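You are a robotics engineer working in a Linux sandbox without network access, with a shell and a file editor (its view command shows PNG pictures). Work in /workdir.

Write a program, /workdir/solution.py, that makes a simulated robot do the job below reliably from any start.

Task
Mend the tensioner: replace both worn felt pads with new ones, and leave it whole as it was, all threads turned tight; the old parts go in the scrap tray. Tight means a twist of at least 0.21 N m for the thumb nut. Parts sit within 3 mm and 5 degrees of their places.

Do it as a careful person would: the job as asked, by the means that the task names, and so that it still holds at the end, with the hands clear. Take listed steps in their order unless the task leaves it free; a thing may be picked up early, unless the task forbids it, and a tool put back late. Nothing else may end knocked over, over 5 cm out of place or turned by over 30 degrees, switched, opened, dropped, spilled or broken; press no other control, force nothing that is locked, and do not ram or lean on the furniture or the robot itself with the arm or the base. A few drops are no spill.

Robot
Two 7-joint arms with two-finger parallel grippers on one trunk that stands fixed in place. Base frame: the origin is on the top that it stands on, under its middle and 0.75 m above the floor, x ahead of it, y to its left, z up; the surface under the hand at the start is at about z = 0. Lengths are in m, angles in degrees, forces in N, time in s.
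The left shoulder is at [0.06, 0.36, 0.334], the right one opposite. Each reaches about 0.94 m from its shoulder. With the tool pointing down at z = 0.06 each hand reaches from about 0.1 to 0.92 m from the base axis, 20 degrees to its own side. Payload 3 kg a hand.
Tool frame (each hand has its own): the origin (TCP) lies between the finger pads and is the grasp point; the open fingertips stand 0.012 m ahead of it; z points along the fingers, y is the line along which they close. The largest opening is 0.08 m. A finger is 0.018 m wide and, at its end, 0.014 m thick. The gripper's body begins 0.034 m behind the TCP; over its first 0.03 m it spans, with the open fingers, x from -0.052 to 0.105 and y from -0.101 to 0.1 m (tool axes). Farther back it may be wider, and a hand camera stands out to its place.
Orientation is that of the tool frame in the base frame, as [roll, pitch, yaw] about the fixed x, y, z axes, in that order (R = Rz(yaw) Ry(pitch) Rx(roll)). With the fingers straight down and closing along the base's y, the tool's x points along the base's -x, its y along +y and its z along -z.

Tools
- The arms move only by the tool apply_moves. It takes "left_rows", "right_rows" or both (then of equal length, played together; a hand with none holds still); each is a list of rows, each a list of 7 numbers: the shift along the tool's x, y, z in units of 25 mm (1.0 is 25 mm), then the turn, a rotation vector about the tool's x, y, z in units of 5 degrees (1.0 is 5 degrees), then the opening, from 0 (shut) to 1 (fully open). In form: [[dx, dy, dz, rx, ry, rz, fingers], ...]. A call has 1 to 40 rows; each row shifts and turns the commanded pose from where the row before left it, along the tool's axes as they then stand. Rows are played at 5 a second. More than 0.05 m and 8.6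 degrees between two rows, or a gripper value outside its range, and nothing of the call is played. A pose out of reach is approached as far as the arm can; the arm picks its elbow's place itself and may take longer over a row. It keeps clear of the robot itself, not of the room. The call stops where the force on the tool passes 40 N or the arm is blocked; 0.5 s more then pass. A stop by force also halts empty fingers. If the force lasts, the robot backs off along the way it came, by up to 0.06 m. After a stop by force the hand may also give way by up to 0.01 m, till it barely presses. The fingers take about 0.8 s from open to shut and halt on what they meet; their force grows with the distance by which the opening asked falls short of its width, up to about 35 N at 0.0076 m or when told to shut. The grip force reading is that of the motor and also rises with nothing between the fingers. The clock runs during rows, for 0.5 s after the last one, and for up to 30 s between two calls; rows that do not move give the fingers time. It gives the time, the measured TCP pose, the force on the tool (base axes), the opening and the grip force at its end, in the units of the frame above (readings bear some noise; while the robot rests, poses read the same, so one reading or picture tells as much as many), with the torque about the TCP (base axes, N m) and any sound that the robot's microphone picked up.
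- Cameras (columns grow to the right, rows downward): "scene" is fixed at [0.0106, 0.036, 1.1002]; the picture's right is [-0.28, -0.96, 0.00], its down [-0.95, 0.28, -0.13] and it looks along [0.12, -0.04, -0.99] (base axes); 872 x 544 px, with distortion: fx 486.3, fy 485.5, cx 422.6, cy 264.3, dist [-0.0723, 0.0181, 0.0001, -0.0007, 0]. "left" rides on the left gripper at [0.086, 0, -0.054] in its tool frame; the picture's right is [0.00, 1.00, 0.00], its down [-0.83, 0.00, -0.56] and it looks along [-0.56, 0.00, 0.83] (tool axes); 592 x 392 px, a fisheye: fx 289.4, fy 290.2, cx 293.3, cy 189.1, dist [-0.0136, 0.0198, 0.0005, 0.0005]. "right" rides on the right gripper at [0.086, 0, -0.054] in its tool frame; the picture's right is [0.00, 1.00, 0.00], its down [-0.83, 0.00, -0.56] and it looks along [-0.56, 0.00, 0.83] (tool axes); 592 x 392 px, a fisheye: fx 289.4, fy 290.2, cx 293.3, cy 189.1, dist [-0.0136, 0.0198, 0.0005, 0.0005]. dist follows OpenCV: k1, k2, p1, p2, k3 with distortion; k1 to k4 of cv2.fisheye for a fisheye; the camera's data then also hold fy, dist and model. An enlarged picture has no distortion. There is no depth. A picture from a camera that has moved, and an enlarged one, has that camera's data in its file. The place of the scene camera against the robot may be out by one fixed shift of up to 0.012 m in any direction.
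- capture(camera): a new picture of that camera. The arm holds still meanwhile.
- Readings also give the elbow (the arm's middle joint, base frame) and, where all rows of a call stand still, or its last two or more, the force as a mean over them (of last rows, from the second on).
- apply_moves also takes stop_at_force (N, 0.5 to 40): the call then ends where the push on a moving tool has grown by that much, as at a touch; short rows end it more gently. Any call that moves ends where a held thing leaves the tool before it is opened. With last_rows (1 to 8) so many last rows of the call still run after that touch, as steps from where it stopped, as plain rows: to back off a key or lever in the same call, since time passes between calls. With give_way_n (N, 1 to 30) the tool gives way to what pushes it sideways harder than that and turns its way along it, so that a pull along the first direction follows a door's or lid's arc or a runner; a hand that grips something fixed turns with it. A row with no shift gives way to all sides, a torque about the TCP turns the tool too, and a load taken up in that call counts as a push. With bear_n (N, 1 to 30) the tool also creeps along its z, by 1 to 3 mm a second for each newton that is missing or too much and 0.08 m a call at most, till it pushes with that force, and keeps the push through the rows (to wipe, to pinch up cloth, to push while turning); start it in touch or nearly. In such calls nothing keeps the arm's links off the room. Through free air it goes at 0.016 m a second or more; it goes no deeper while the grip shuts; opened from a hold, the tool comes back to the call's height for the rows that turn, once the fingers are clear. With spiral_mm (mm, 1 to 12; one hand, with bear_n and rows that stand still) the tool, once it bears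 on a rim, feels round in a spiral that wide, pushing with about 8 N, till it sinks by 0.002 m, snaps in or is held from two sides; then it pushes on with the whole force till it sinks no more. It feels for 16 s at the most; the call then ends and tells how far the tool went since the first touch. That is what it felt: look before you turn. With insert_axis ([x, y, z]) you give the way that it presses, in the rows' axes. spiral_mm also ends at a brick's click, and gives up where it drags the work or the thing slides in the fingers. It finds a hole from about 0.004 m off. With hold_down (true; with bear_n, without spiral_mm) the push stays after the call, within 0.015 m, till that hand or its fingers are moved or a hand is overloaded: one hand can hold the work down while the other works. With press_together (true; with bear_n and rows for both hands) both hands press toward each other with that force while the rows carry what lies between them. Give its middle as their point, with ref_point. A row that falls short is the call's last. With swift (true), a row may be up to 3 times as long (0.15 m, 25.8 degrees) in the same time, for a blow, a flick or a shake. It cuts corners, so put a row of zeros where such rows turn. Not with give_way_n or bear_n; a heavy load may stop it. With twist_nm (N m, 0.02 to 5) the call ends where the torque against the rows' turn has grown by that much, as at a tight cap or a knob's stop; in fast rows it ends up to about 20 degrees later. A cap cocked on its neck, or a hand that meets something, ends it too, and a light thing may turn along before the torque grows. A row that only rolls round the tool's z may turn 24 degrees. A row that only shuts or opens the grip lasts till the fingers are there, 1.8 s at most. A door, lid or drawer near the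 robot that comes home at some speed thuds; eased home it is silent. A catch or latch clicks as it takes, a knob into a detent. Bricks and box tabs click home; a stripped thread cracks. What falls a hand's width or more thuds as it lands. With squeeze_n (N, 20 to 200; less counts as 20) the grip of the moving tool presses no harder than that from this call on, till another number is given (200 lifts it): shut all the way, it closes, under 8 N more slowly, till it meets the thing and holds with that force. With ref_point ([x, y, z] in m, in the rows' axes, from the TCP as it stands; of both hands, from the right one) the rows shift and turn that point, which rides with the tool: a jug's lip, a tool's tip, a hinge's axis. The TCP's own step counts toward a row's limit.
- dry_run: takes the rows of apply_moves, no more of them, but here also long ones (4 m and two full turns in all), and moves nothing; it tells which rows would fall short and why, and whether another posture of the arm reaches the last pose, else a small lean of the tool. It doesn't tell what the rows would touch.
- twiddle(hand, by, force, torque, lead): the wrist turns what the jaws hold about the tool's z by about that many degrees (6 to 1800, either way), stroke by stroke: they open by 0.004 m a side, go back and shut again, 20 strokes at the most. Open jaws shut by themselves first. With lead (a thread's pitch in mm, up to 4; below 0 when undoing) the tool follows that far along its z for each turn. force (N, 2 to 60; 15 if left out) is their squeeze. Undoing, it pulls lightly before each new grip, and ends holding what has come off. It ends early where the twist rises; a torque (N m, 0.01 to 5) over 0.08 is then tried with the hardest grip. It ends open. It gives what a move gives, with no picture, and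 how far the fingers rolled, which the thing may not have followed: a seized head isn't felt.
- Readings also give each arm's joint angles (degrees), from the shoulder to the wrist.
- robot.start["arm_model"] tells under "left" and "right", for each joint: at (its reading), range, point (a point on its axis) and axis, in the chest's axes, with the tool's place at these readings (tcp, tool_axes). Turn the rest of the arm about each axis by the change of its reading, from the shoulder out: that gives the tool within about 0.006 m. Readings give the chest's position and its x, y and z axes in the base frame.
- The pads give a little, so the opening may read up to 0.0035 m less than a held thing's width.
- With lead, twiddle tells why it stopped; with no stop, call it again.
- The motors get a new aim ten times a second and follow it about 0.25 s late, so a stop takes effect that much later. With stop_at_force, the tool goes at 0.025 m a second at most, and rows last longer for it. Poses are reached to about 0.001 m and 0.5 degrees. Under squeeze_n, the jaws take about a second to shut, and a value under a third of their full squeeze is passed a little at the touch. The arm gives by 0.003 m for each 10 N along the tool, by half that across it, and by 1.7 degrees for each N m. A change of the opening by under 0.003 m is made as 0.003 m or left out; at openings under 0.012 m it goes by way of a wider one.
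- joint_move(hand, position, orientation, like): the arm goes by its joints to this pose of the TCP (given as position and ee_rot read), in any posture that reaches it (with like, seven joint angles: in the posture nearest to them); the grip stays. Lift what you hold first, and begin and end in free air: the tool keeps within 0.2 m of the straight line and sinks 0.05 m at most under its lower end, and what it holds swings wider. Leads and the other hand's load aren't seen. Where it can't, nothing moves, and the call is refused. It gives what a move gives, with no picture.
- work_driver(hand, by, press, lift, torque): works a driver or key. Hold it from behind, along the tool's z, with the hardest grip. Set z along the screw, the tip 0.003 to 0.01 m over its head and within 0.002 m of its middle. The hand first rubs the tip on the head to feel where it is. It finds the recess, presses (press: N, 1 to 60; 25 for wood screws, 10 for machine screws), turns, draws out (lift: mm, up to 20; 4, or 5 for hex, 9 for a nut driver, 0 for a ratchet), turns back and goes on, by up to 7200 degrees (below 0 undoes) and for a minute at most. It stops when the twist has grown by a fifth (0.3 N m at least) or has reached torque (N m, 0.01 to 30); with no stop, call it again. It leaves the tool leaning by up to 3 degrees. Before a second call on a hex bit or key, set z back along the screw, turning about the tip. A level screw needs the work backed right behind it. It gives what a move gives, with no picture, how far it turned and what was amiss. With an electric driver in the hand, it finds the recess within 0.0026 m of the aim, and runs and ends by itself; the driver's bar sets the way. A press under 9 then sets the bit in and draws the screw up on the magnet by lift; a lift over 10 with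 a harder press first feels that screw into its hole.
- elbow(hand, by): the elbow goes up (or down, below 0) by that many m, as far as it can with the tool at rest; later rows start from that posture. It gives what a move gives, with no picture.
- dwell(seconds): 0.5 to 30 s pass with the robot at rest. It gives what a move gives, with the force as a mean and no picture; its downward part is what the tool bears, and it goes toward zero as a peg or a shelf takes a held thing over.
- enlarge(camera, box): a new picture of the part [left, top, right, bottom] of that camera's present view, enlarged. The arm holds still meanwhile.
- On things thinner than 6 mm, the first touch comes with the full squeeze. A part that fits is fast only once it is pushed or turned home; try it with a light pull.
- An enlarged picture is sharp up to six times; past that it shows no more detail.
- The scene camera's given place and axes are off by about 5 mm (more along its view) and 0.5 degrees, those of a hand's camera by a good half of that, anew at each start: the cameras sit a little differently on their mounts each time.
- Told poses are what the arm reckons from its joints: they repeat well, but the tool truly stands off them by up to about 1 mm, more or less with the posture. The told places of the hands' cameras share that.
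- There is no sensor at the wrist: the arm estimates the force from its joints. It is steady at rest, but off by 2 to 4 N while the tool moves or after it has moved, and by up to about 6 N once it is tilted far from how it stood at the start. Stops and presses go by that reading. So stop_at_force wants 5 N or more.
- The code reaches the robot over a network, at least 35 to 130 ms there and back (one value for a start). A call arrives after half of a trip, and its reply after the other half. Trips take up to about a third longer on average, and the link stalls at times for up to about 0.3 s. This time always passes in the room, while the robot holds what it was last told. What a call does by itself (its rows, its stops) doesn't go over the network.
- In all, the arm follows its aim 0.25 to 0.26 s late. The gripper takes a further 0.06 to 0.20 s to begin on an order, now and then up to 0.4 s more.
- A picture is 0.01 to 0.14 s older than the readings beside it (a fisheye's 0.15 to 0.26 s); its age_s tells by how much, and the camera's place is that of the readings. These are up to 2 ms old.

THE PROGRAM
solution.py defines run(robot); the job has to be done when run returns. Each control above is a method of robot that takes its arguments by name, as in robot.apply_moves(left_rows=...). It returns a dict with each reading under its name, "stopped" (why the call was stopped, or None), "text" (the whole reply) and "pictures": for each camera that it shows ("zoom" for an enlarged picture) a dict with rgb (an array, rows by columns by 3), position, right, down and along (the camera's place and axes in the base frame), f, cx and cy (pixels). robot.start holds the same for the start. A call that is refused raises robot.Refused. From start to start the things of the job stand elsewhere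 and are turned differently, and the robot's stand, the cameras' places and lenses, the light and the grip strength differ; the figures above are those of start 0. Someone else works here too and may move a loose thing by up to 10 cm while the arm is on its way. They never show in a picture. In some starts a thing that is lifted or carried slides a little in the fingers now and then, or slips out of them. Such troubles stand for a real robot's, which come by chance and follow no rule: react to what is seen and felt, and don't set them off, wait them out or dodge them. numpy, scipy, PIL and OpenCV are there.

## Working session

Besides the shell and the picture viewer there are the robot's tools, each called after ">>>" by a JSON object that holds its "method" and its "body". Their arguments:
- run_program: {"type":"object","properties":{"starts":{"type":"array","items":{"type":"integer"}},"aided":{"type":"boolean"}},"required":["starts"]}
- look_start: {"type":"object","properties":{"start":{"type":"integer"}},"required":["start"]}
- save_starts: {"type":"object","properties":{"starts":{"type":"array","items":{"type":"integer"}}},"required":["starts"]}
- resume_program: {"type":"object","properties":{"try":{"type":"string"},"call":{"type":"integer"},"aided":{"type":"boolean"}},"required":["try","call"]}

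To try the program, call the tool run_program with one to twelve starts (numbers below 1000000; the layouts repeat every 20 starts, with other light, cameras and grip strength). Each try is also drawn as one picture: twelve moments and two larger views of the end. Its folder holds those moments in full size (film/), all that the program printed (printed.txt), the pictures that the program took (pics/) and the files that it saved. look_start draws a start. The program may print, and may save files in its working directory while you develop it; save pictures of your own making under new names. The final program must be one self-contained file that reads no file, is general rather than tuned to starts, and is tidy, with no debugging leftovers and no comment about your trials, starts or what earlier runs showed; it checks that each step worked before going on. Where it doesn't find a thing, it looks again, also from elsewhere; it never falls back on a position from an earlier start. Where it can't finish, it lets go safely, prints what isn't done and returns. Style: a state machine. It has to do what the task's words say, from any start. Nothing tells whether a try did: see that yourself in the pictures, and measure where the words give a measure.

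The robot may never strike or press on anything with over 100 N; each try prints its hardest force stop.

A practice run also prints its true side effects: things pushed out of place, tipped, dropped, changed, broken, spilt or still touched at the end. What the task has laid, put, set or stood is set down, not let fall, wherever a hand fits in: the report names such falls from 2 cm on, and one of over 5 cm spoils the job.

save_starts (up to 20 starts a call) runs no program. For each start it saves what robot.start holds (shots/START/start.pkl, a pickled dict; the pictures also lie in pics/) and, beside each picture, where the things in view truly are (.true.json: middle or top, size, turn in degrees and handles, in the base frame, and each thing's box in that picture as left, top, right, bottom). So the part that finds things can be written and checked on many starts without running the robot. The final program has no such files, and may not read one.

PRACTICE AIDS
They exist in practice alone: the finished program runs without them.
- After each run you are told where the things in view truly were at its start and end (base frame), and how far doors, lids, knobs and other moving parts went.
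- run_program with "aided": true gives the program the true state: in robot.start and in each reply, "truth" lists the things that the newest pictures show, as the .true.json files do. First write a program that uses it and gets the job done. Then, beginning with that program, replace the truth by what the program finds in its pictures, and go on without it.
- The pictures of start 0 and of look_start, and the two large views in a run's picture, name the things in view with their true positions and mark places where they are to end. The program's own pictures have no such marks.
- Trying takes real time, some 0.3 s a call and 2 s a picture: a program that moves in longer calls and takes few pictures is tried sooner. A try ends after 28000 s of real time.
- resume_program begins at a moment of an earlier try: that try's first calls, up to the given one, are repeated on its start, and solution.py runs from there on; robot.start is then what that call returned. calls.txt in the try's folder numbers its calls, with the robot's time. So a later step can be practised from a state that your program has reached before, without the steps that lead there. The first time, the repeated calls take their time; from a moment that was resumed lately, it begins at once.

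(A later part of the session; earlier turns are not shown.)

```bash
cd /workdir && wc -l dev/src/* && cat dev/src/00_head* dev/src/10_parts* dev/src/20_vision*
```

```text
   13 dev/src/00_head.py
  107 dev/src/10_parts.py
  220 dev/src/20_vision.py
  117 dev/src/25_find.py
  153 dev/src/30_arm.py
  117 dev/src/40_bench.py
  108 dev/src/45_plan.py
  540 dev/src/50_job.py
 1375 total
"""Mend the wire tensioner: replace its two worn felt pads.

The right arm does the work, guided by its hand camera; the left arm is put out of the way.
Lengths are in metres and angles in degrees unless a name says otherwise.
"""
from dataclasses import dataclass, replace
from itertools import islice, product

import cv2
import numpy as np
from scipy.spatial.transform import Rotation


# ---------------------------------------------------------------------------------------------
# The parts
# ---------------------------------------------------------------------------------------------

@dataclass(frozen=True)
class Kind:
    """Size and look of a part. Its frame lies in the middle of its top, x along its length."""
    name: str
    length: float
    width: float
    height: float
    colour: str
    grip_height: float = 0.0    # of the TCP over its top
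    soft: bool = False
    grooved: bool = False


NUT = Kind('thumb nut', 0.030, 0.030, 0.016, 'yellow', 0.001)
GUARD = Kind('wire guard', 0.102, 0.044, 0.008, 'yellow', 0.0055)
PLATE = Kind('pressure plate', 0.094, 0.036, 0.008, 'grey', 0.0055)
NEW_PAD = Kind('new pad', 0.088, 0.028, 0.010, 'grey', 0.0045, soft=True)
WORN_PAD = Kind('worn pad', 0.088, 0.028, 0.010, 'grey', 0.0045, soft=True, grooved=True)
TRAY = Kind('scrap tray', 0.150, 0.130, 0.028, 'red')

WORN_STACK = [WORN_PAD, WORN_PAD, PLATE, GUARD]
MENDED_STACK = [NEW_PAD, NEW_PAD, PLATE, GUARD]

STUD_OFFSET = 0.032
STUD_TOP = 0.081
HOLE_RADIUS = 0.0048
BASE_TOP = 0.010
PEDESTAL_TOP = 0.028
GUARD_TOP = 0.064
NUT_TOP = 0.080
TRAY_FLOOR = 0.004
TRAY_WALL = 0.004
BENCH = (-0.16, 0.70, -0.62, 0.62)

UP = np.array([0.0, 0.0, 1.0])


def turn(axes, degrees):
    return Rotation.from_euler(axes, degrees, degrees=True).as_matrix()


def wrap(degrees, around=0.0, period=360.0):
    return around + (degrees - around + period / 2) % period - period / 2


def direction(degrees):
    return np.array([np.cos(np.radians(degrees)), np.sin(np.radians(degrees)), 0.0])


def apart(a, b):
    """Distance between two points as seen from above."""
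    return float(np.hypot(a[0] - b[0], a[1] - b[1]))


def lattice(xs, ys, zs):
    return np.stack(np.meshgrid(xs, ys, zs, indexing='ij'), -1).reshape(-1, 3)


@dataclass(frozen=True, eq=False)
class Frame:
    """A position and an orientation."""
    p: np.ndarray
    R: np.ndarray

    @staticmethod
    def level(x, y, z, yaw=0.0):
        return Frame(np.array([x, y, z], float), turn('z', yaw))

    def __matmul__(self, other):
        return Frame(self.p + self.R @ other.p, self.R @ other.R)

    def inverse(self):
        return Frame(-self.R.T @ self.p, self.R.T)

    def apply(self, points):
        return np.asarray(points) @ self.R.T + self.p

    def nudged(self, step):
        """This frame after a shift and a rotation vector (radians) along its own axes."""
        return self @ Frame(np.array(step[:3], float), Rotation.from_rotvec(step[3:6]).as_matrix())

    def at_height(self, z):
        return Frame(np.array([self.p[0], self.p[1], z]), self.R)

    def facing(self, yaw):
        """This frame, or the same turned end for end if that lies nearer to a yaw."""
        return self @ Frame.level(0, 0, 0, wrap(self.yaw, yaw, 180) - self.yaw)

    @property
    def yaw(self):
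        return float(np.degrees(np.arctan2(self.R[1, 0], self.R[0, 0])))

    @property
    def angle(self):
        return float(np.degrees(Rotation.from_matrix(self.R).magnitude()))


@dataclass(eq=False)
class Part:
    kind: Kind
    pose: Frame



# ---------------------------------------------------------------------------------------------
# Seeing: pictures, outlines, and fitting the one to the other
# ---------------------------------------------------------------------------------------------

# For each colour of part, the mix of red, green and blue in which it stands out, the mat being grey.
TONES = {'yellow': (0.5, 0.25, -0.75), 'grey': (1.0, -0.5, -0.5), 'red': (0.6, -0.3, -0.3)}


class View:
    """A picture of the hand's fisheye camera.

    mount is the error of the camera's told pose; the colours are scaled so that the mat is grey.
    """

    def __init__(self, picture, mount, mat_colour):
        self.rgb = cv2.GaussianBlur(picture['rgb'].astype(np.float32), (0, 0), 0.7)
        self.rgb /= np.float32(mat_colour)
        self.told = Frame(np.array(picture['position'], float),
                          np.array([picture['right'], picture['down'], picture['along']], float).T)
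        self.focal = np.array([picture['f'], picture['fy']])
        self.centre = np.array([picture['cx'], picture['cy']])
        self.dist = picture['dist']
        self.camera = self.told.nudged(mount)

    def project(self, points, camera=None):
        local = (camera or self.camera).inverse().apply(points)
        off_axis = np.maximum(np.hypot(local[..., 0], local[..., 1]), 1e-9)
        angle = np.arctan2(off_axis, local[..., 2])
        bent = angle * np.polyval([*self.dist[3::-1], 1.0], angle ** 2)
        return self.centre + self.focal * local[..., :2] * (bent / off_axis)[..., None]

    def shows(self, pixels):
        rows, columns = self.rgb.shape[:2]
        inside = ((pixels >= 3) & (pixels < [columns - 3, rows - 3])).all(-1)
        return inside & (np.linalg.norm(pixels - self.centre, axis=-1) < 0.5 * columns)

    def colours(self, pixels):
        grid = pixels.reshape(-1, pixels.shape[-2], 2).astype(np.float32)
        values = cv2.remap(self.rgb, grid, None, cv2.INTER_LINEAR, borderMode=cv2.BORDER_REPLICATE)
        return values.reshape(*pixels.shape[:-1], 3)


def segment(a, b):
    length = np.linalg.norm(b - a)
    along = np.linspace(0.002, length - 0.002, max(2, int(length / 0.003)))[:, None]
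    tangent = (b - a) / length
    return a + along * tangent, np.tile(tangent, (len(along), 1))


def arc(x, z, radius, start, end, count):
    angles = np.radians(start + (end - start) * (np.arange(count) + 0.5) / count)
    cos, sin = np.cos(angles), np.sin(angles)
    return (np.stack([x + radius * cos, radius * sin, np.full(count, z)], 1),
            np.sign(end - start) * np.stack([-sin, cos, np.zeros(count)], 1))


def outline(kind, eye):
    """Points and tangents of a part's silhouette and holes as seen from eye, in the part's frame.

    The part lies to the left of each tangent.
    """
    if kind is NUT:
        edges = [arc(0, -0.0004, 0.0148, 0, 360, 36), arc(0, 0, 0.0042, 360, 0, 12)]
    else:
        half = np.array([kind.length / 2, kind.width / 2, 0.0])
        corners = [half * signs for signs in ([1, 1, 0], [-1, 1, 0], [-1, -1, 0], [1, -1, 0])]
        edges = []
        for a, b in zip(corners, corners[1:] + corners[:1]):
            middle = (a + b) / 2
            side_shows = (eye - middle) @ middle > 0 and kind not in (PLATE, TRAY)
            drop = kind.height * UP * side_shows
            edges.append(segment(a - drop, b - drop))
        if kind is not TRAY:
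            edges += [arc(x, 0, HOLE_RADIUS, 360, 0, 14) for x in (-STUD_OFFSET, STUD_OFFSET)]
    return np.vstack([e[0] for e in edges]), np.vstack([e[1] for e in edges])


def hidden(points, eye, uprights):
    """Which points lie behind one of the upright cylinders (x, y, radius, top) as seen from eye."""
    behind = np.zeros(len(points), bool)
    for x, y, radius, top in uprights:
        reach = np.clip((top - points[:, 2]) / (eye[2] - points[:, 2]), 0, 1)
        ray = (eye - points)[:, :2] * reach[:, None]
        to_axis = np.array([x, y]) - points[:, :2]
        share = np.clip((to_axis * ray).sum(1) / ((ray ** 2).sum(1) + 1e-12), 0, 1)
        behind |= np.linalg.norm(to_axis - share[:, None] * ray, axis=1) < radius
    return behind


class Edges:
    """How strong an edge a picture has across each point of a part's outline, near a pose."""
    STEP = 0.5
    FAINT = 0.012

    def __init__(self, view, kind, pose, reach, uprights=()):
        eye = view.camera.p
        points, tangents = outline(kind, pose.inverse().apply(eye))
        pixels = view.project(pose.apply(points))
        keep = view.shows(pixels) & ~hidden(pose.apply(points), eye, uprights)
        self.in_view = view.shows(pixels).mean()
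        self.view, self.points, self.pixels = view, points[keep], pixels[keep]
        along = view.project(pose.apply(self.points + 1e-4 * tangents[keep])) - self.pixels
        along /= np.linalg.norm(along, axis=1, keepdims=True) + 1e-12
        self.normals = along[:, ::-1] * [-1, 1]
        self.offsets = np.arange(-reach, reach + 0.01, self.STEP)
        self.strength = np.zeros((len(self.points), len(self.offsets)))
        if len(self.points):
            across = np.arange(-reach - 1, reach + 1.01, self.STEP)
            lines = self.pixels[:, None] + across[:, None] * self.normals[:, None]
            profile = np.mean([view.colours(lines + k * along[:, None]) for k in (-1, 0, 1)], axis=0)
            tone = profile @ TONES[kind.colour]
            fall = np.maximum(0, tone[:, :-4] - tone[:, 4:]) / 2
            self.strength = fall / (profile[..., 1].mean(1, keepdims=True) + 30)

    def shifts(self, pose, mount=None):
        """How far each point moves across its edge when the pose and the mount change to these."""
        camera = None if mount is None else self.view.told.nudged(mount)
        return ((self.view.project(pose.apply(self.points), camera) - self.pixels) * self.normals).sum(1)

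    def peaks(self):
        """For each point the offset of the likeliest edge, and the trust in it."""
        s = self.strength
        inner = s[:, 1:-1]
        worth = (inner >= s[:, :-2]) * (inner > s[:, 2:]) * inner / (inner + 3 * self.FAINT)
        worth = worth * np.exp(-0.5 * (self.offsets[1:-1] / (0.6 * self.offsets[-1])) ** 2)
        rows, best = np.arange(len(s)), worth.argmax(1) + 1
        before, at, after = s[rows, best - 1], s[rows, best], s[rows, best + 1]
        fraction = np.clip((before - after) / np.minimum(2 * (before - 2 * at + after), -1e-9), -0.5, 0.5)
        trust = (worth.max(1) > 0) * at ** 2 / (at ** 2 + (2 * self.FAINT) ** 2)
        return self.offsets[best] + fraction * self.STEP, trust


def slopes(function, size):
    """Jacobian at zero of a function of a small step."""
    base = function(np.zeros(size))
    return np.stack([(function(step) - base) / 1e-5 for step in np.eye(size) * 1e-5], 1)


def vote(view, kind, pose, spans, uprights=()):
    """Of a grid of poses within spans (three shifts, three turns), the one best on the edges."""
    spans = np.array([*spans[:3], *np.radians(spans[3:])])
    edges = Edges(view, kind, pose, 1, uprights)
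    if len(edges.points) < 10:
        return pose
    gain = slopes(lambda step: edges.shifts(pose.nudged(step)), 6)
    sweep = np.abs(gain).max(0) * spans
    edges = Edges(view, kind, pose, min(40, np.ceil(sweep.sum()) + 2), uprights)
    counts = np.minimum(np.ceil(sweep / 1.2), 9).astype(int)
    grid = np.stack(np.meshgrid(*[np.linspace(-s, s, 2 * n + 1) for s, n in zip(spans, counts)]), -1)
    grid = grid.reshape(-1, 6)
    columns = np.rint((grid @ gain.T - edges.offsets[0]) / edges.STEP).astype(int)
    worth = edges.strength / (edges.strength + 3 * edges.FAINT)
    scores = worth[np.arange(len(gain)), np.clip(columns, 0, len(edges.offsets) - 1)].mean(1)
    return pose.nudged(grid[scores.argmax()])


def robust_step(gain, offsets, trust, scatter, so_far):
    """Least-squares step that brings edge points onto their edges, deaf to stray ones.

    scatter holds how far each unknown is expected to stray, so_far how far it has strayed.
    """
    step, prior = np.zeros(len(scatter)), np.diag(1 / np.maximum(scatter, 1e-9) ** 2)
    for tolerance in (3.0, 1.5, 0.8, 0.6, 0.6):
        weights = trust / (1 + ((offsets - gain @ step) / tolerance) ** 2) ** 2
        step = np.linalg.solve((gain.T * weights) @ gain + prior, (gain.T * weights) @ offsets - prior @ so_far)
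    return step


def support(view, kind, pose, uprights=()):
    """The share of a part's outline that lies on an edge of the picture."""
    edges = Edges(view, kind, pose, 2.5, uprights)
    if len(edges.points) < 10 or edges.in_view < 0.6:
        return 0.0
    offsets, trust = edges.peaks()
    return float(np.mean((np.abs(offsets) < 1.0) * np.minimum(1, trust / 0.3)))


def fit(view, kind, pose, scatter, uprights=()):
    """Refine a pose that is right to a few pixels; scatter (shifts, turns) is how unsure it is."""
    scatter = np.array([*scatter[:3], *np.radians(scatter[3:])])
    so_far = np.zeros(6)
    for reach in (4, 3, 2.5):
        edges = Edges(view, kind, pose, reach, uprights)
        if len(edges.points) < 10:
            break
        gain = slopes(lambda step: edges.shifts(pose.nudged(step)), 6)
        step = robust_step(gain, *edges.peaks(), scatter, so_far)
        pose, so_far = pose.nudged(step), so_far + step
    return pose


def calibrate(views, pose, uprights):
    """The camera's mount and the guard's pose, from pictures of the guard taken from all round."""
    mount, so_far = np.zeros(6), np.zeros(12)
    scatter = np.array([0.01, 0.01, 0.0002, 0, 0, 0.05, 0.003, 0.003, 0.003, 0.006, 0.006, 0.006])
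    seen = []
    for view in views:
        view.camera = view.told
        rough = vote(view, GUARD, pose, (0.009, 0.009, 0, 0, 0, 3), uprights(pose))
        rough = vote(view, GUARD, rough, (0.002, 0.002, 0.008, 0, 0, 0), uprights(rough))
        seen.append(fit(view, GUARD, rough, (0.003, 0.003, 0.003, 0.5, 0.5, 1), uprights(rough)))
    for _ in range(4):
        edges = [Edges(view, GUARD, at, 2.5, uprights(at)) for view, at in zip(views, seen)]

        def shifts(step):
            return np.concatenate([e.shifts(pose.nudged(step[:6]), mount + step[6:]) for e in edges])

        offsets, trust = (np.concatenate(column) for column in zip(*[e.peaks() for e in edges]))
        offsets = offsets - shifts(np.zeros(12))
        gain = slopes(shifts, 12)
        guess = np.linalg.solve((gain.T * trust) @ gain + np.diag(1 / np.maximum(scatter, 1e-9) ** 2),
                                (gain.T * trust) @ offsets - so_far / np.maximum(scatter, 1e-9) ** 2)
        step = guess + robust_step(gain, offsets - gain @ guess, trust, scatter, so_far + guess)
        pose, mount, so_far = pose.nudged(step[:6]), mount + step[6:], so_far + step
        for view in views:
            view.camera = view.told.nudged(mount)
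        seen = [pose] * len(views)
    return mount, pose
```

```bash
cd /workdir && cat dev/src/25_find* dev/src/30_arm*
```

```text
def ground_grid(z, cell):
    """The points of a level grid over the bench, x along the first axis."""
    xs, ys = np.arange(BENCH[0], BENCH[1], cell), np.arange(BENCH[2], BENCH[3], cell)
    return lattice(xs, ys, [z]).reshape(len(xs), len(ys), 3)


def plan_view(view, grid):
    """The picture laid onto a grid: red and blue over green, and where the picture tells them."""
    pixels = view.project(grid)
    colours = view.colours(pixels) + 4
    ray = view.camera.p - grid
    told = view.shows(pixels) & (ray[..., 2] > 0.3 * np.linalg.norm(ray, axis=-1))
    return colours[..., 0] / colours[..., 1], colours[..., 2] / colours[..., 1], told


def has_colour(colour, red, blue):
    if colour == 'yellow':
        return (red > 1.3) & (blue < 0.68)
    if colour == 'red':
        return (red > 2.1) & (blue > 0.72)
    if colour == 'grey':
        return (red > 1.2) & (red < 2.1) & (blue > 0.72) & (blue < 1.2)
    return (np.abs(np.log(red)) < 0.16) & (np.abs(np.log(blue)) < 0.11)


def mat_colour(view):
    """The commonest tint of the bench in front of the robot."""
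    grid = ground_grid(0.0, 0.005)
    red, blue, told = plan_view(view, grid)
    told &= (np.abs(grid[..., 0] - 0.25) < 0.17) & (np.abs(grid[..., 1]) < 0.3)
    return np.array([np.median(red[told]), 1.0, np.median(blue[told])])


def stencil(kind, yaw, cell):
    """A filter that answers 1 to a patch of this part's shape with nothing like it round it."""
    half = int((np.hypot(kind.length, kind.width) / 2 + 0.014) / cell)
    x, y = np.meshgrid(*[np.arange(-half, half + 1) * cell] * 2, indexing='ij')
    cos, sin, _ = direction(yaw)
    if kind is NUT:
        outside = np.hypot(x, y) - kind.width / 2
    else:
        along, across = np.abs(x * cos + y * sin), np.abs(y * cos - x * sin)
        outside = np.maximum(along - kind.length / 2, across - kind.width / 2)
    inner, ring = outside < 0, (outside > 0.005) & (outside < 0.012)
    return (inner / inner.sum() - ring / ring.sum()).astype(np.float32)


def patches(view, kind, top):
    """Rough poses of the patches in a picture that have a part's colour and size, best first."""
    cell = 0.004 if kind is TRAY else 0.002
    grid = ground_grid(top - kind.height / 3, cell)
    red, blue, told = plan_view(view, grid)
    alike = (has_colour(kind.colour, red, blue) & told).astype(np.float32)
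    best, best_yaw = np.zeros(alike.shape, np.float32), np.zeros(alike.shape, np.float32)
    for yaw in [-90] if kind is NUT else np.arange(-180, 0, 7.5):
        answer = cv2.filter2D(alike, -1, stencil(kind, yaw, cell), borderType=cv2.BORDER_CONSTANT)
        best_yaw[answer > best] = yaw
        best = np.maximum(best, answer)
    found = []
    while len(found) < 8 and best.max() > 0.45:
        at = np.unravel_index(best.argmax(), best.shape)
        found.append(Frame.level(*grid[at][:2], top, float(best_yaw[at])))
        local = np.abs(found[-1].inverse().apply(grid))
        best[(local[..., 0] < 0.85 * kind.length) & (local[..., 1] < 0.85 * kind.width)] = 0
    return found


def top_colours(view, kind, pose):
    """The colours along a part's top, between its holes."""
    points = lattice(np.linspace(-0.22, 0.22, 21) * kind.length, np.linspace(-0.3, 0.3, 7) * kind.width, [0])
    return np.median(view.colours(view.project(pose.apply(points))).reshape(21, 7, 3), axis=1) + 4


def is_grooved(colours):
    """Whether the dark groove that the wire has worn runs across the middle."""
    green = colours[:, 1]
    return green[6:15].min() < 0.8 * min(np.median(green[:6]), np.median(green[15:]))


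def looks_like(view, kind, pose):
    colours = top_colours(view, kind, pose)
    red, _, blue = np.median(colours / colours[:, 1:2], axis=0)
    if kind.colour == 'grey' and is_grooved(colours) != kind.grooved:
        return False
    return bool(has_colour(kind.colour, red, blue))


def snap_level(view, kind, guess, span, uprights=()):
    """The level pose near a guess in which a part's outline lies best on the picture's edges."""
    spin = 0 if kind is NUT else 1
    pose = vote(view, kind, guess, (span, span, 0, 0, 0, 6 * spin), uprights)
    pose = vote(view, kind, pose, (0.002, 0.002, 0, 0, 0, 2 * spin), uprights)
    return fit(view, kind, pose, (0.003, 0.003, 0, 0, 0, 3 * spin), uprights)


def is_there(view, kind, pose, uprights=(), least=0.7):
    return support(view, kind, pose, uprights) > least and (kind is TRAY or looks_like(view, kind, pose))


def find(view, kind, top, least, uprights=lambda pose: ()):
    """The poses of the parts of a kind that lie level in a picture, their tops at that height."""
    poses = (snap_level(view, kind, guess, 0.012, uprights(guess)) for guess in patches(view, kind, top))
    return [pose for pose in poses if is_there(view, kind, pose, uprights(pose), least)]


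def studs(site):
    return [site.apply([x, 0, 0]) for x in (STUD_OFFSET, -STUD_OFFSET)]


def bare_studs(site):
    return [(x, y, 0.0058, STUD_TOP) for x, y, _ in studs(site)]


def studs_with_nuts(site):
    return [(x, y, 0.0165, NUT_TOP) for x, y, _ in studs(site)]


# ---------------------------------------------------------------------------------------------
# Moving
# ---------------------------------------------------------------------------------------------

SHOULDER = np.array([0.06, -0.36, 0.334])
WIDE_OPEN = 0.08


class Trouble(Exception):
    """A step did not go as it should."""


@dataclass(frozen=True, eq=False)
class Stance:
    """How the hand stands: pointing down with the tool's x along heading, leant by pitch and roll.

    The heading is not wrapped, so that it also tells how far the wrist is wound.
    """
    p: np.ndarray
    heading: float
    pitch: float = 0.0
    roll: float = 0.0
    opening: float = WIDE_OPEN

    @staticmethod
    def of(frame, opening, near):
        roll, pitch, yaw = Rotation.from_matrix(frame.R).as_euler('xyz', degrees=True)
        return Stance(frame.p, wrap(yaw, near), -pitch, wrap(roll - 180), opening)

    @property
    def angles(self):
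        return np.array([self.heading, self.pitch, self.roll])

    @property
    def frame(self):
        return Frame(self.p, turn('xyz', [180 + self.roll, -self.pitch, self.heading]))

    def at_height(self, z):
        return replace(self, p=np.array([self.p[0], self.p[1], z]))

    def raised(self, rise):
        return replace(self, p=self.p + rise * UP)

    def toward(self, goal, share):
        angles = self.angles + share * (goal.angles - self.angles)
        return Stance(self.p + share * (goal.p - self.p), *angles, goal.opening)


def steps(start, path, shift, swing):
    """The stances on the way from start through those of a path, no farther apart than given."""
    for goal in path:
        count = max(np.linalg.norm(goal.p - start.p) / shift, np.abs(goal.angles - start.angles).sum() / swing)
        count = max(1, int(np.ceil(count - 1e-6)))
        yield from (start.toward(goal, (k + 1) / count) for k in range(count))
        start = goal


def natural_heading(point):
    """The middle of the wrist's range for work at a point."""
    return np.degrees(np.arctan2(point[1] - SHOULDER[1], point[0] - SHOULDER[0])) - 135


def may_reach(stance, winding=125):
    """A quick test that spares the robot's own one where it is sure to fail."""
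    wrist = stance.frame.apply([0, 0, -0.207])
    return 0.265 < apart(wrist, SHOULDER) < 0.82 and abs(stance.heading - natural_heading(wrist)) < winding


class Arm:
    """One arm. It keeps track of the commanded stance, from which all rows count."""

    def __init__(self, robot, side):
        self.robot, self.side, self.reading = robot, side, robot.start
        self.stance = Stance.of(self.frame, self.read('opening'), -180)

    def read(self, name):
        return self.reading[f'{self.side}_{name}']

    @property
    def frame(self):
        return Frame(np.array(self.read('position')), turn('xyz', self.read('ee_rot')))

    @property
    def height(self):
        return self.read('position')[2]

    def rows(self, stances):
        rows = []
        for before, after in zip([self.stance, *stances], stances):
            change = before.frame.inverse() @ after.frame
            spin = Rotation.from_matrix(change.R).as_rotvec(degrees=True)
            rows.append(np.round([*change.p / 0.025, *spin / 5, min(1.0, after.opening / WIDE_OPEN)], 6).tolist())
        return {f'{self.side}_rows': rows}

    def reaches(self, path):
        rows = self.rows(list(steps(self.stance, path, 0.08, 30))[:40])
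        return f'{self.side} hand would fall short' not in self.robot.dry_run(**rows)

    def play(self, path, shift=0.04, swing=8.0, **options):
        """Go through the stances of a path. Returns why the arm stopped early, or None."""
        way = steps(self.stance, path, shift, swing)
        while stances := list(islice(way, 40)):
            self.reading = self.robot.apply_moves(**self.rows(stances), **options)
            stop = self.reading['stopped']
            error = stances[-1].frame.inverse() @ self.frame
            if not stop and 'bear_n' not in options and (np.linalg.norm(error.p) > 0.008 or error.angle > 4):
                stop = 'the arm fell short'
            if stop or 'bear_n' in options:
                headings = [stance.heading for stance in (self.stance, *stances)]
                self.stance = Stance.of(self.frame, stances[-1].opening, (min(headings) + max(headings)) / 2)
                return stop
            self.stance = stances[-1]
        return None

    def move(self, *path, **options):
        stop = self.play(path, **options)
        if stop:
            raise Trouble(stop)

    def settle(self, goal):
        """Go to a stance and take out what the reading shows it to be off."""
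        self.move(goal)
        for _ in range(4):
            error = goal.frame.inverse() @ self.frame
            if np.linalg.norm(error.p) < 0.0009 and error.angle < 0.8:
                break
            self.stance = goal.toward(Stance.of(self.frame, goal.opening, goal.heading), 0.65)
            self.move(goal)

    def feel(self, z, force=6.0, shift=0.003, slack=0.006):
        """Go straight up or down to a height. Returns False if the tool met something first.

        The force reading jumps now and then, so a touch more than slack short of that height
        counts only if it comes again.
        """
        start, touched = self.stance, np.inf
        while stop := self.play([start.at_height(z)], shift, stop_at_force=force):
            if 'as was asked' not in stop:
                raise Trouble(stop)
            self.stance = start.at_height(self.height)
            if abs(self.height - z) < slack or abs(self.height - touched) < 0.002:
                return False
            touched = self.height
        return True

    def feel_round(self, force, radius_mm):
        """Press down and circle until what the hand holds sinks."""
        self.play([self.stance] * 3, bear_n=force, spiral_mm=radius_mm)

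    def fingers(self, opening):
        self.play([replace(self.stance, opening=opening)])
```

```bash
cd /workdir && cat dev/src/40_bench* dev/src/45_plan*
```

```text
# ---------------------------------------------------------------------------------------------
# Room on the bench
# ---------------------------------------------------------------------------------------------

TALL = 0.28
PALM = np.vstack([lattice(np.linspace(-0.052, 0.052, 9), np.linspace(-0.101, 0.101, 15), [-0.034]),
                  lattice(np.linspace(0.065, 0.105, 4), np.linspace(-0.035, 0.035, 6), [-0.034]),
                  lattice([-0.06, 0, 0.06, 0.12], [-0.105, -0.05, 0, 0.05, 0.105], [-0.07]),
                  lattice([-0.07, 0, 0.07], [-0.07, 0, 0.07], [-0.12, -0.17, -0.22, -0.28])])


def finger_points(opening):
    """Points on the skin of the fingers, in the tool frame."""
    tip = lattice([-0.009, 0, 0.009], opening / 2 + np.array([0, 0.007, 0.014]), [0.012])
    link = lattice([-0.01, 0.01], [opening / 2], [0]) + np.array([[[0, 0.02, -0.008]], [[0, 0.032, -0.02]]])
    finger = np.vstack([tip, *link])
    return np.vstack([finger, finger * [1, -1, 1]])


def underside(kind, grown=0.0):
    """Points over the bottom of a part, in its own frame."""
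    xs, ys = (np.linspace(-half, half, int(half / 0.005) + 2)
              for half in (kind.length / 2 + grown, kind.width / 2 + grown))
    return lattice(xs, ys, [0.001 - kind.height])


@dataclass(frozen=True, eq=False)
class Box:
    """Something that stands on the bench, given by the middle of its top and its extent."""
    pose: Frame
    length: float
    width: float

    def covers(self, points, margin=0.0):
        local = np.abs(self.pose.inverse().apply(points))
        return (local[..., 0] < self.length / 2 + margin) & (local[..., 1] < self.width / 2 + margin)


def box_of(part):
    return Box(part.pose, part.kind.length, part.kind.width)


def boxes_at(pose, sizes):
    return [Box((pose @ Frame.level(x, y, 0)).at_height(top), length, width) for x, y, top, length, width in sizes]


def tensioner_boxes(site):
    """Base, its tabs, the stack with its studs, and the spool."""
    return boxes_at(site, [(0, 0.0485, BASE_TOP, 0.140, 0.177), (0, 0, BASE_TOP, 0.188, 0.030),
                           (0, 0, 0.090, 0.102, 0.044), (0, 0.085, 0.088, 0.076, 0.076)])


def tray_boxes(tray):
    """Floor and walls."""
    x, y = (TRAY.length - TRAY_WALL) / 2, (TRAY.width - TRAY_WALL) / 2
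    return boxes_at(tray, [(0, 0, TRAY_FLOOR, TRAY.length, TRAY.width),
                           *[(side * x, 0, TRAY.height, TRAY_WALL, TRAY.width) for side in (-1, 1)],
                           *[(0, side * y, TRAY.height, TRAY.length, TRAY_WALL) for side in (-1, 1)]])


class Bench:
    """How tall things on the bench can be at most: space through which the mat was seen is free."""
    CELL = 0.005

    def __init__(self):
        self.grid = ground_grid(0.0, self.CELL)
        self.heights = np.full(self.grid.shape[:2], TALL, np.float32)

    def add(self, view):
        for z in (0.0, 0.03, 0.06, 0.09, 0.13, 0.18):
            red, blue, told = plan_view(view, self.grid + z * UP)
            free = cv2.erode(np.uint8(told & has_colour('mat', red, blue)), np.ones((3, 3)))
            self.heights[(free > 0) & (self.heights > z)] = z

    def cells(self, points):
        index = np.rint((points[:, :2] - self.grid[0, 0, :2]) / self.CELL).astype(int)
        return tuple(np.clip(index, 0, np.array(self.heights.shape) - 1).T)


class Room:
    """The free space over a bench on which these boxes stand; ignored ones are about to be moved."""

    def __init__(self, bench, boxes, ignored=()):
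        self.bench, self.boxes = bench, boxes
        heights = bench.heights.copy()
        for box in [*boxes, *ignored]:
            heights[box.covers(bench.grid, 0.018)] = 0
        heights = cv2.morphologyEx(heights, cv2.MORPH_OPEN, np.ones((3, 3)))
        self.heights = cv2.dilate(heights, np.ones((3, 3)))

    def has(self, points):
        if (points[:, 2] < self.heights[self.bench.cells(points)]).any():
            return False
        for box in self.boxes:
            low = points[points[:, 2] < box.pose.p[2]]
            if len(low) and box.covers(low, 0.004).any():
                return False
        return True

    def lies_open(self, kind, pose):
        """Whether there is room round a part, as there is not round a picture of one."""
        rim = underside(kind, 0.018)
        rim = rim[~Box(Frame.level(0, 0, 0), kind.length, kind.width).covers(rim, 0.012)]
        return np.mean(self.heights[self.bench.cells(pose.apply(rim))] < 0.07) > 0.7

    def openness(self):
        """For each cell, the distance to the nearest tall thing."""
        return cv2.distanceTransform(np.uint8(self.heights < 0.1), cv2.DIST_L2, 5) * self.bench.CELL

    def takes(self, stance, load):
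        """Whether the hand fits in here, together with the points of its load."""
        tool = stance.frame
        palm = tool.apply(PALM) - 0.004 * UP
        ends = tool.apply(np.vstack([finger_points(stance.opening), load]))
        return palm[:, 2].min() > 0.008 and self.has(np.vstack([palm, ends]))


# ---------------------------------------------------------------------------------------------
# Choosing grasps, places and ways
# ---------------------------------------------------------------------------------------------

TRAVEL = 0.12       # TCP height for carrying parts about
HIGH = 0.31         # TCP height from which the hand clears all on the bench
NEAR = 0.035        # the last of a descent goes by feel
NO_LOAD = np.zeros((0, 3))


def plain_hold(kind):
    """The frame of a part in the tool frame when it is held squarely by its middle."""
    return Frame(kind.grip_height * UP, turn('x', 180))


def shut_on(kind):
    """Felt is only pinched, since it binds on the studs when squeezed hard."""
    return kind.width - 0.003 if kind.soft else 0.0


@dataclass(frozen=True)
class Grasp:
    """A way to take hold of a part: off its middle, askew to it, with the hand leant."""
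    along: float = 0.0
    skew: float = 0.0
    pitch: float = 0.0
    flip: float = 0.0

    @property
    def awkwardness(self):
        return abs(self.along) / 0.012 + abs(self.skew) / 12 + abs(self.pitch) / 8 + self.flip / 400

    def stance(self, part):
        kind, pose = part.kind, part.pose @ Frame.level(0, 0, 0, self.flip)
        skew, pitch = np.radians([abs(self.skew), abs(self.pitch)])
        dip = 0.012 * (np.cos(pitch) - 1) + 0.009 * np.sin(pitch)
        point = pose.apply([self.along, 0, 0]) + (kind.grip_height + dip) * UP
        opening = kind.width / np.cos(skew) + 0.018 * np.tan(skew) + 0.016
        return Stance(point, wrap(pose.yaw + self.skew, natural_heading(point)), self.pitch, 0.0, opening)

    def hold(self, part):
        """The part's frame in the tool frame once the fingers have shut and squared it."""
        stance = self.stance(part)
        middle = stance.p - self.along * direction(stance.heading)
        return stance.frame.inverse() @ Frame.level(*middle[:2], part.pose.p[2], stance.heading)


def grasps(part):
    """All ways to take a part that lies loose, the plainest first."""
    pitches = (0, 10, -10, 20, -20, 30, 38)
    if part.kind is NUT:
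        options = product([0], [0], pitches, range(0, 360, 15))
    else:
        options = product((0, 0.012, -0.012, 0.024, -0.024, 0.035, -0.035),
                          (0, 15, -15, 30, -30, 45, -45), pitches, (0, 180))
    ranked = sorted((Grasp(*option) for option in options), key=lambda grasp: grasp.awkwardness)
    return [grasp for grasp in ranked if grasp.stance(part).opening <= WIDE_OPEN]


def parking_places(kind, site, room):
    """Poses on the bare mat with room to spare for a part: near the tensioner, but in the open."""
    spots = lattice(np.arange(0.12, 0.6, 0.015), np.arange(-0.45, 0.4, 0.015), [kind.height])
    spots = spots[[0.34 < apart(spot, SHOULDER) < 0.68 for spot in spots]]
    cost = np.linalg.norm(spots - site.p, axis=1) - 2.5 * np.minimum(0.16, room.openness()[room.bench.cells(spots)])
    elbow_room = underside(kind, 0.03)
    for spot in spots[np.argsort(cost)]:
        for yaw in (-90, -180, 0):
            pose = Frame.level(*spot, yaw)
            if room.has(pose.apply(elbow_room)):
                yield pose


def tray_places(tray, floors):
    """Poses in the tray for a pad, the plainest first.

    The tray may stand too near the shoulder for an upright hand, so the pad may also be tipped.
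    """
    options = product(floors, (0, 90), (0.023, -0.023, 0.012, -0.012, 0), (0, 0.012, -0.012),
                      (0, 8, -8, 14, -14, 20, -20), (0, 10, -10, 20, -20, 30), (0, 180))
    options = sorted(options, key=lambda o: (o[0], abs(o[4]) + 1.6 * abs(o[5]) - 400 * abs(o[2]) + 200 * abs(o[3])))
    for floor, yaw, across, along, roll, pitch, flip in options:
        pose = tray.facing(-90) @ Frame.level(0, 0, 0, yaw) @ Frame.level(along, across, 0, flip)
        pose = pose @ Frame(np.zeros(3), turn('xy', [roll, -pitch]))
        lowest = pose.at_height(0).apply(underside(WORN_PAD))[:, 2].min()
        yield pose.at_height(floor + 0.001 - lowest)


def ways(here, goal, hub):
    """Ways to a stance, each with whether it needs to be checked against the room.

    They go straight, by way of the tensioner, or up and over everything.
    """
    hub = replace(hub, opening=goal.opening)
    turned = replace(hub, heading=goal.heading)
    yield [goal], True
    yield [turned, goal], True
    yield [replace(hub, heading=here.heading), turned, goal], True
    up, over = here.at_height(max(HIGH, here.p[2])), goal.at_height(max(HIGH, goal.p[2]))
    yield [up, over, goal], False
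    yield [up, hub.at_height(HIGH), over, goal], False


def hover_over(goal):
    """Where the hand waits above a stance: straight up at first, then back along its lean."""
    near, axis = goal.raised(NEAR), goal.frame.R[:, 2]
    return replace(near, p=near.p + axis * max(0.0, TRAVEL - near.p[2]) / axis[2])
```

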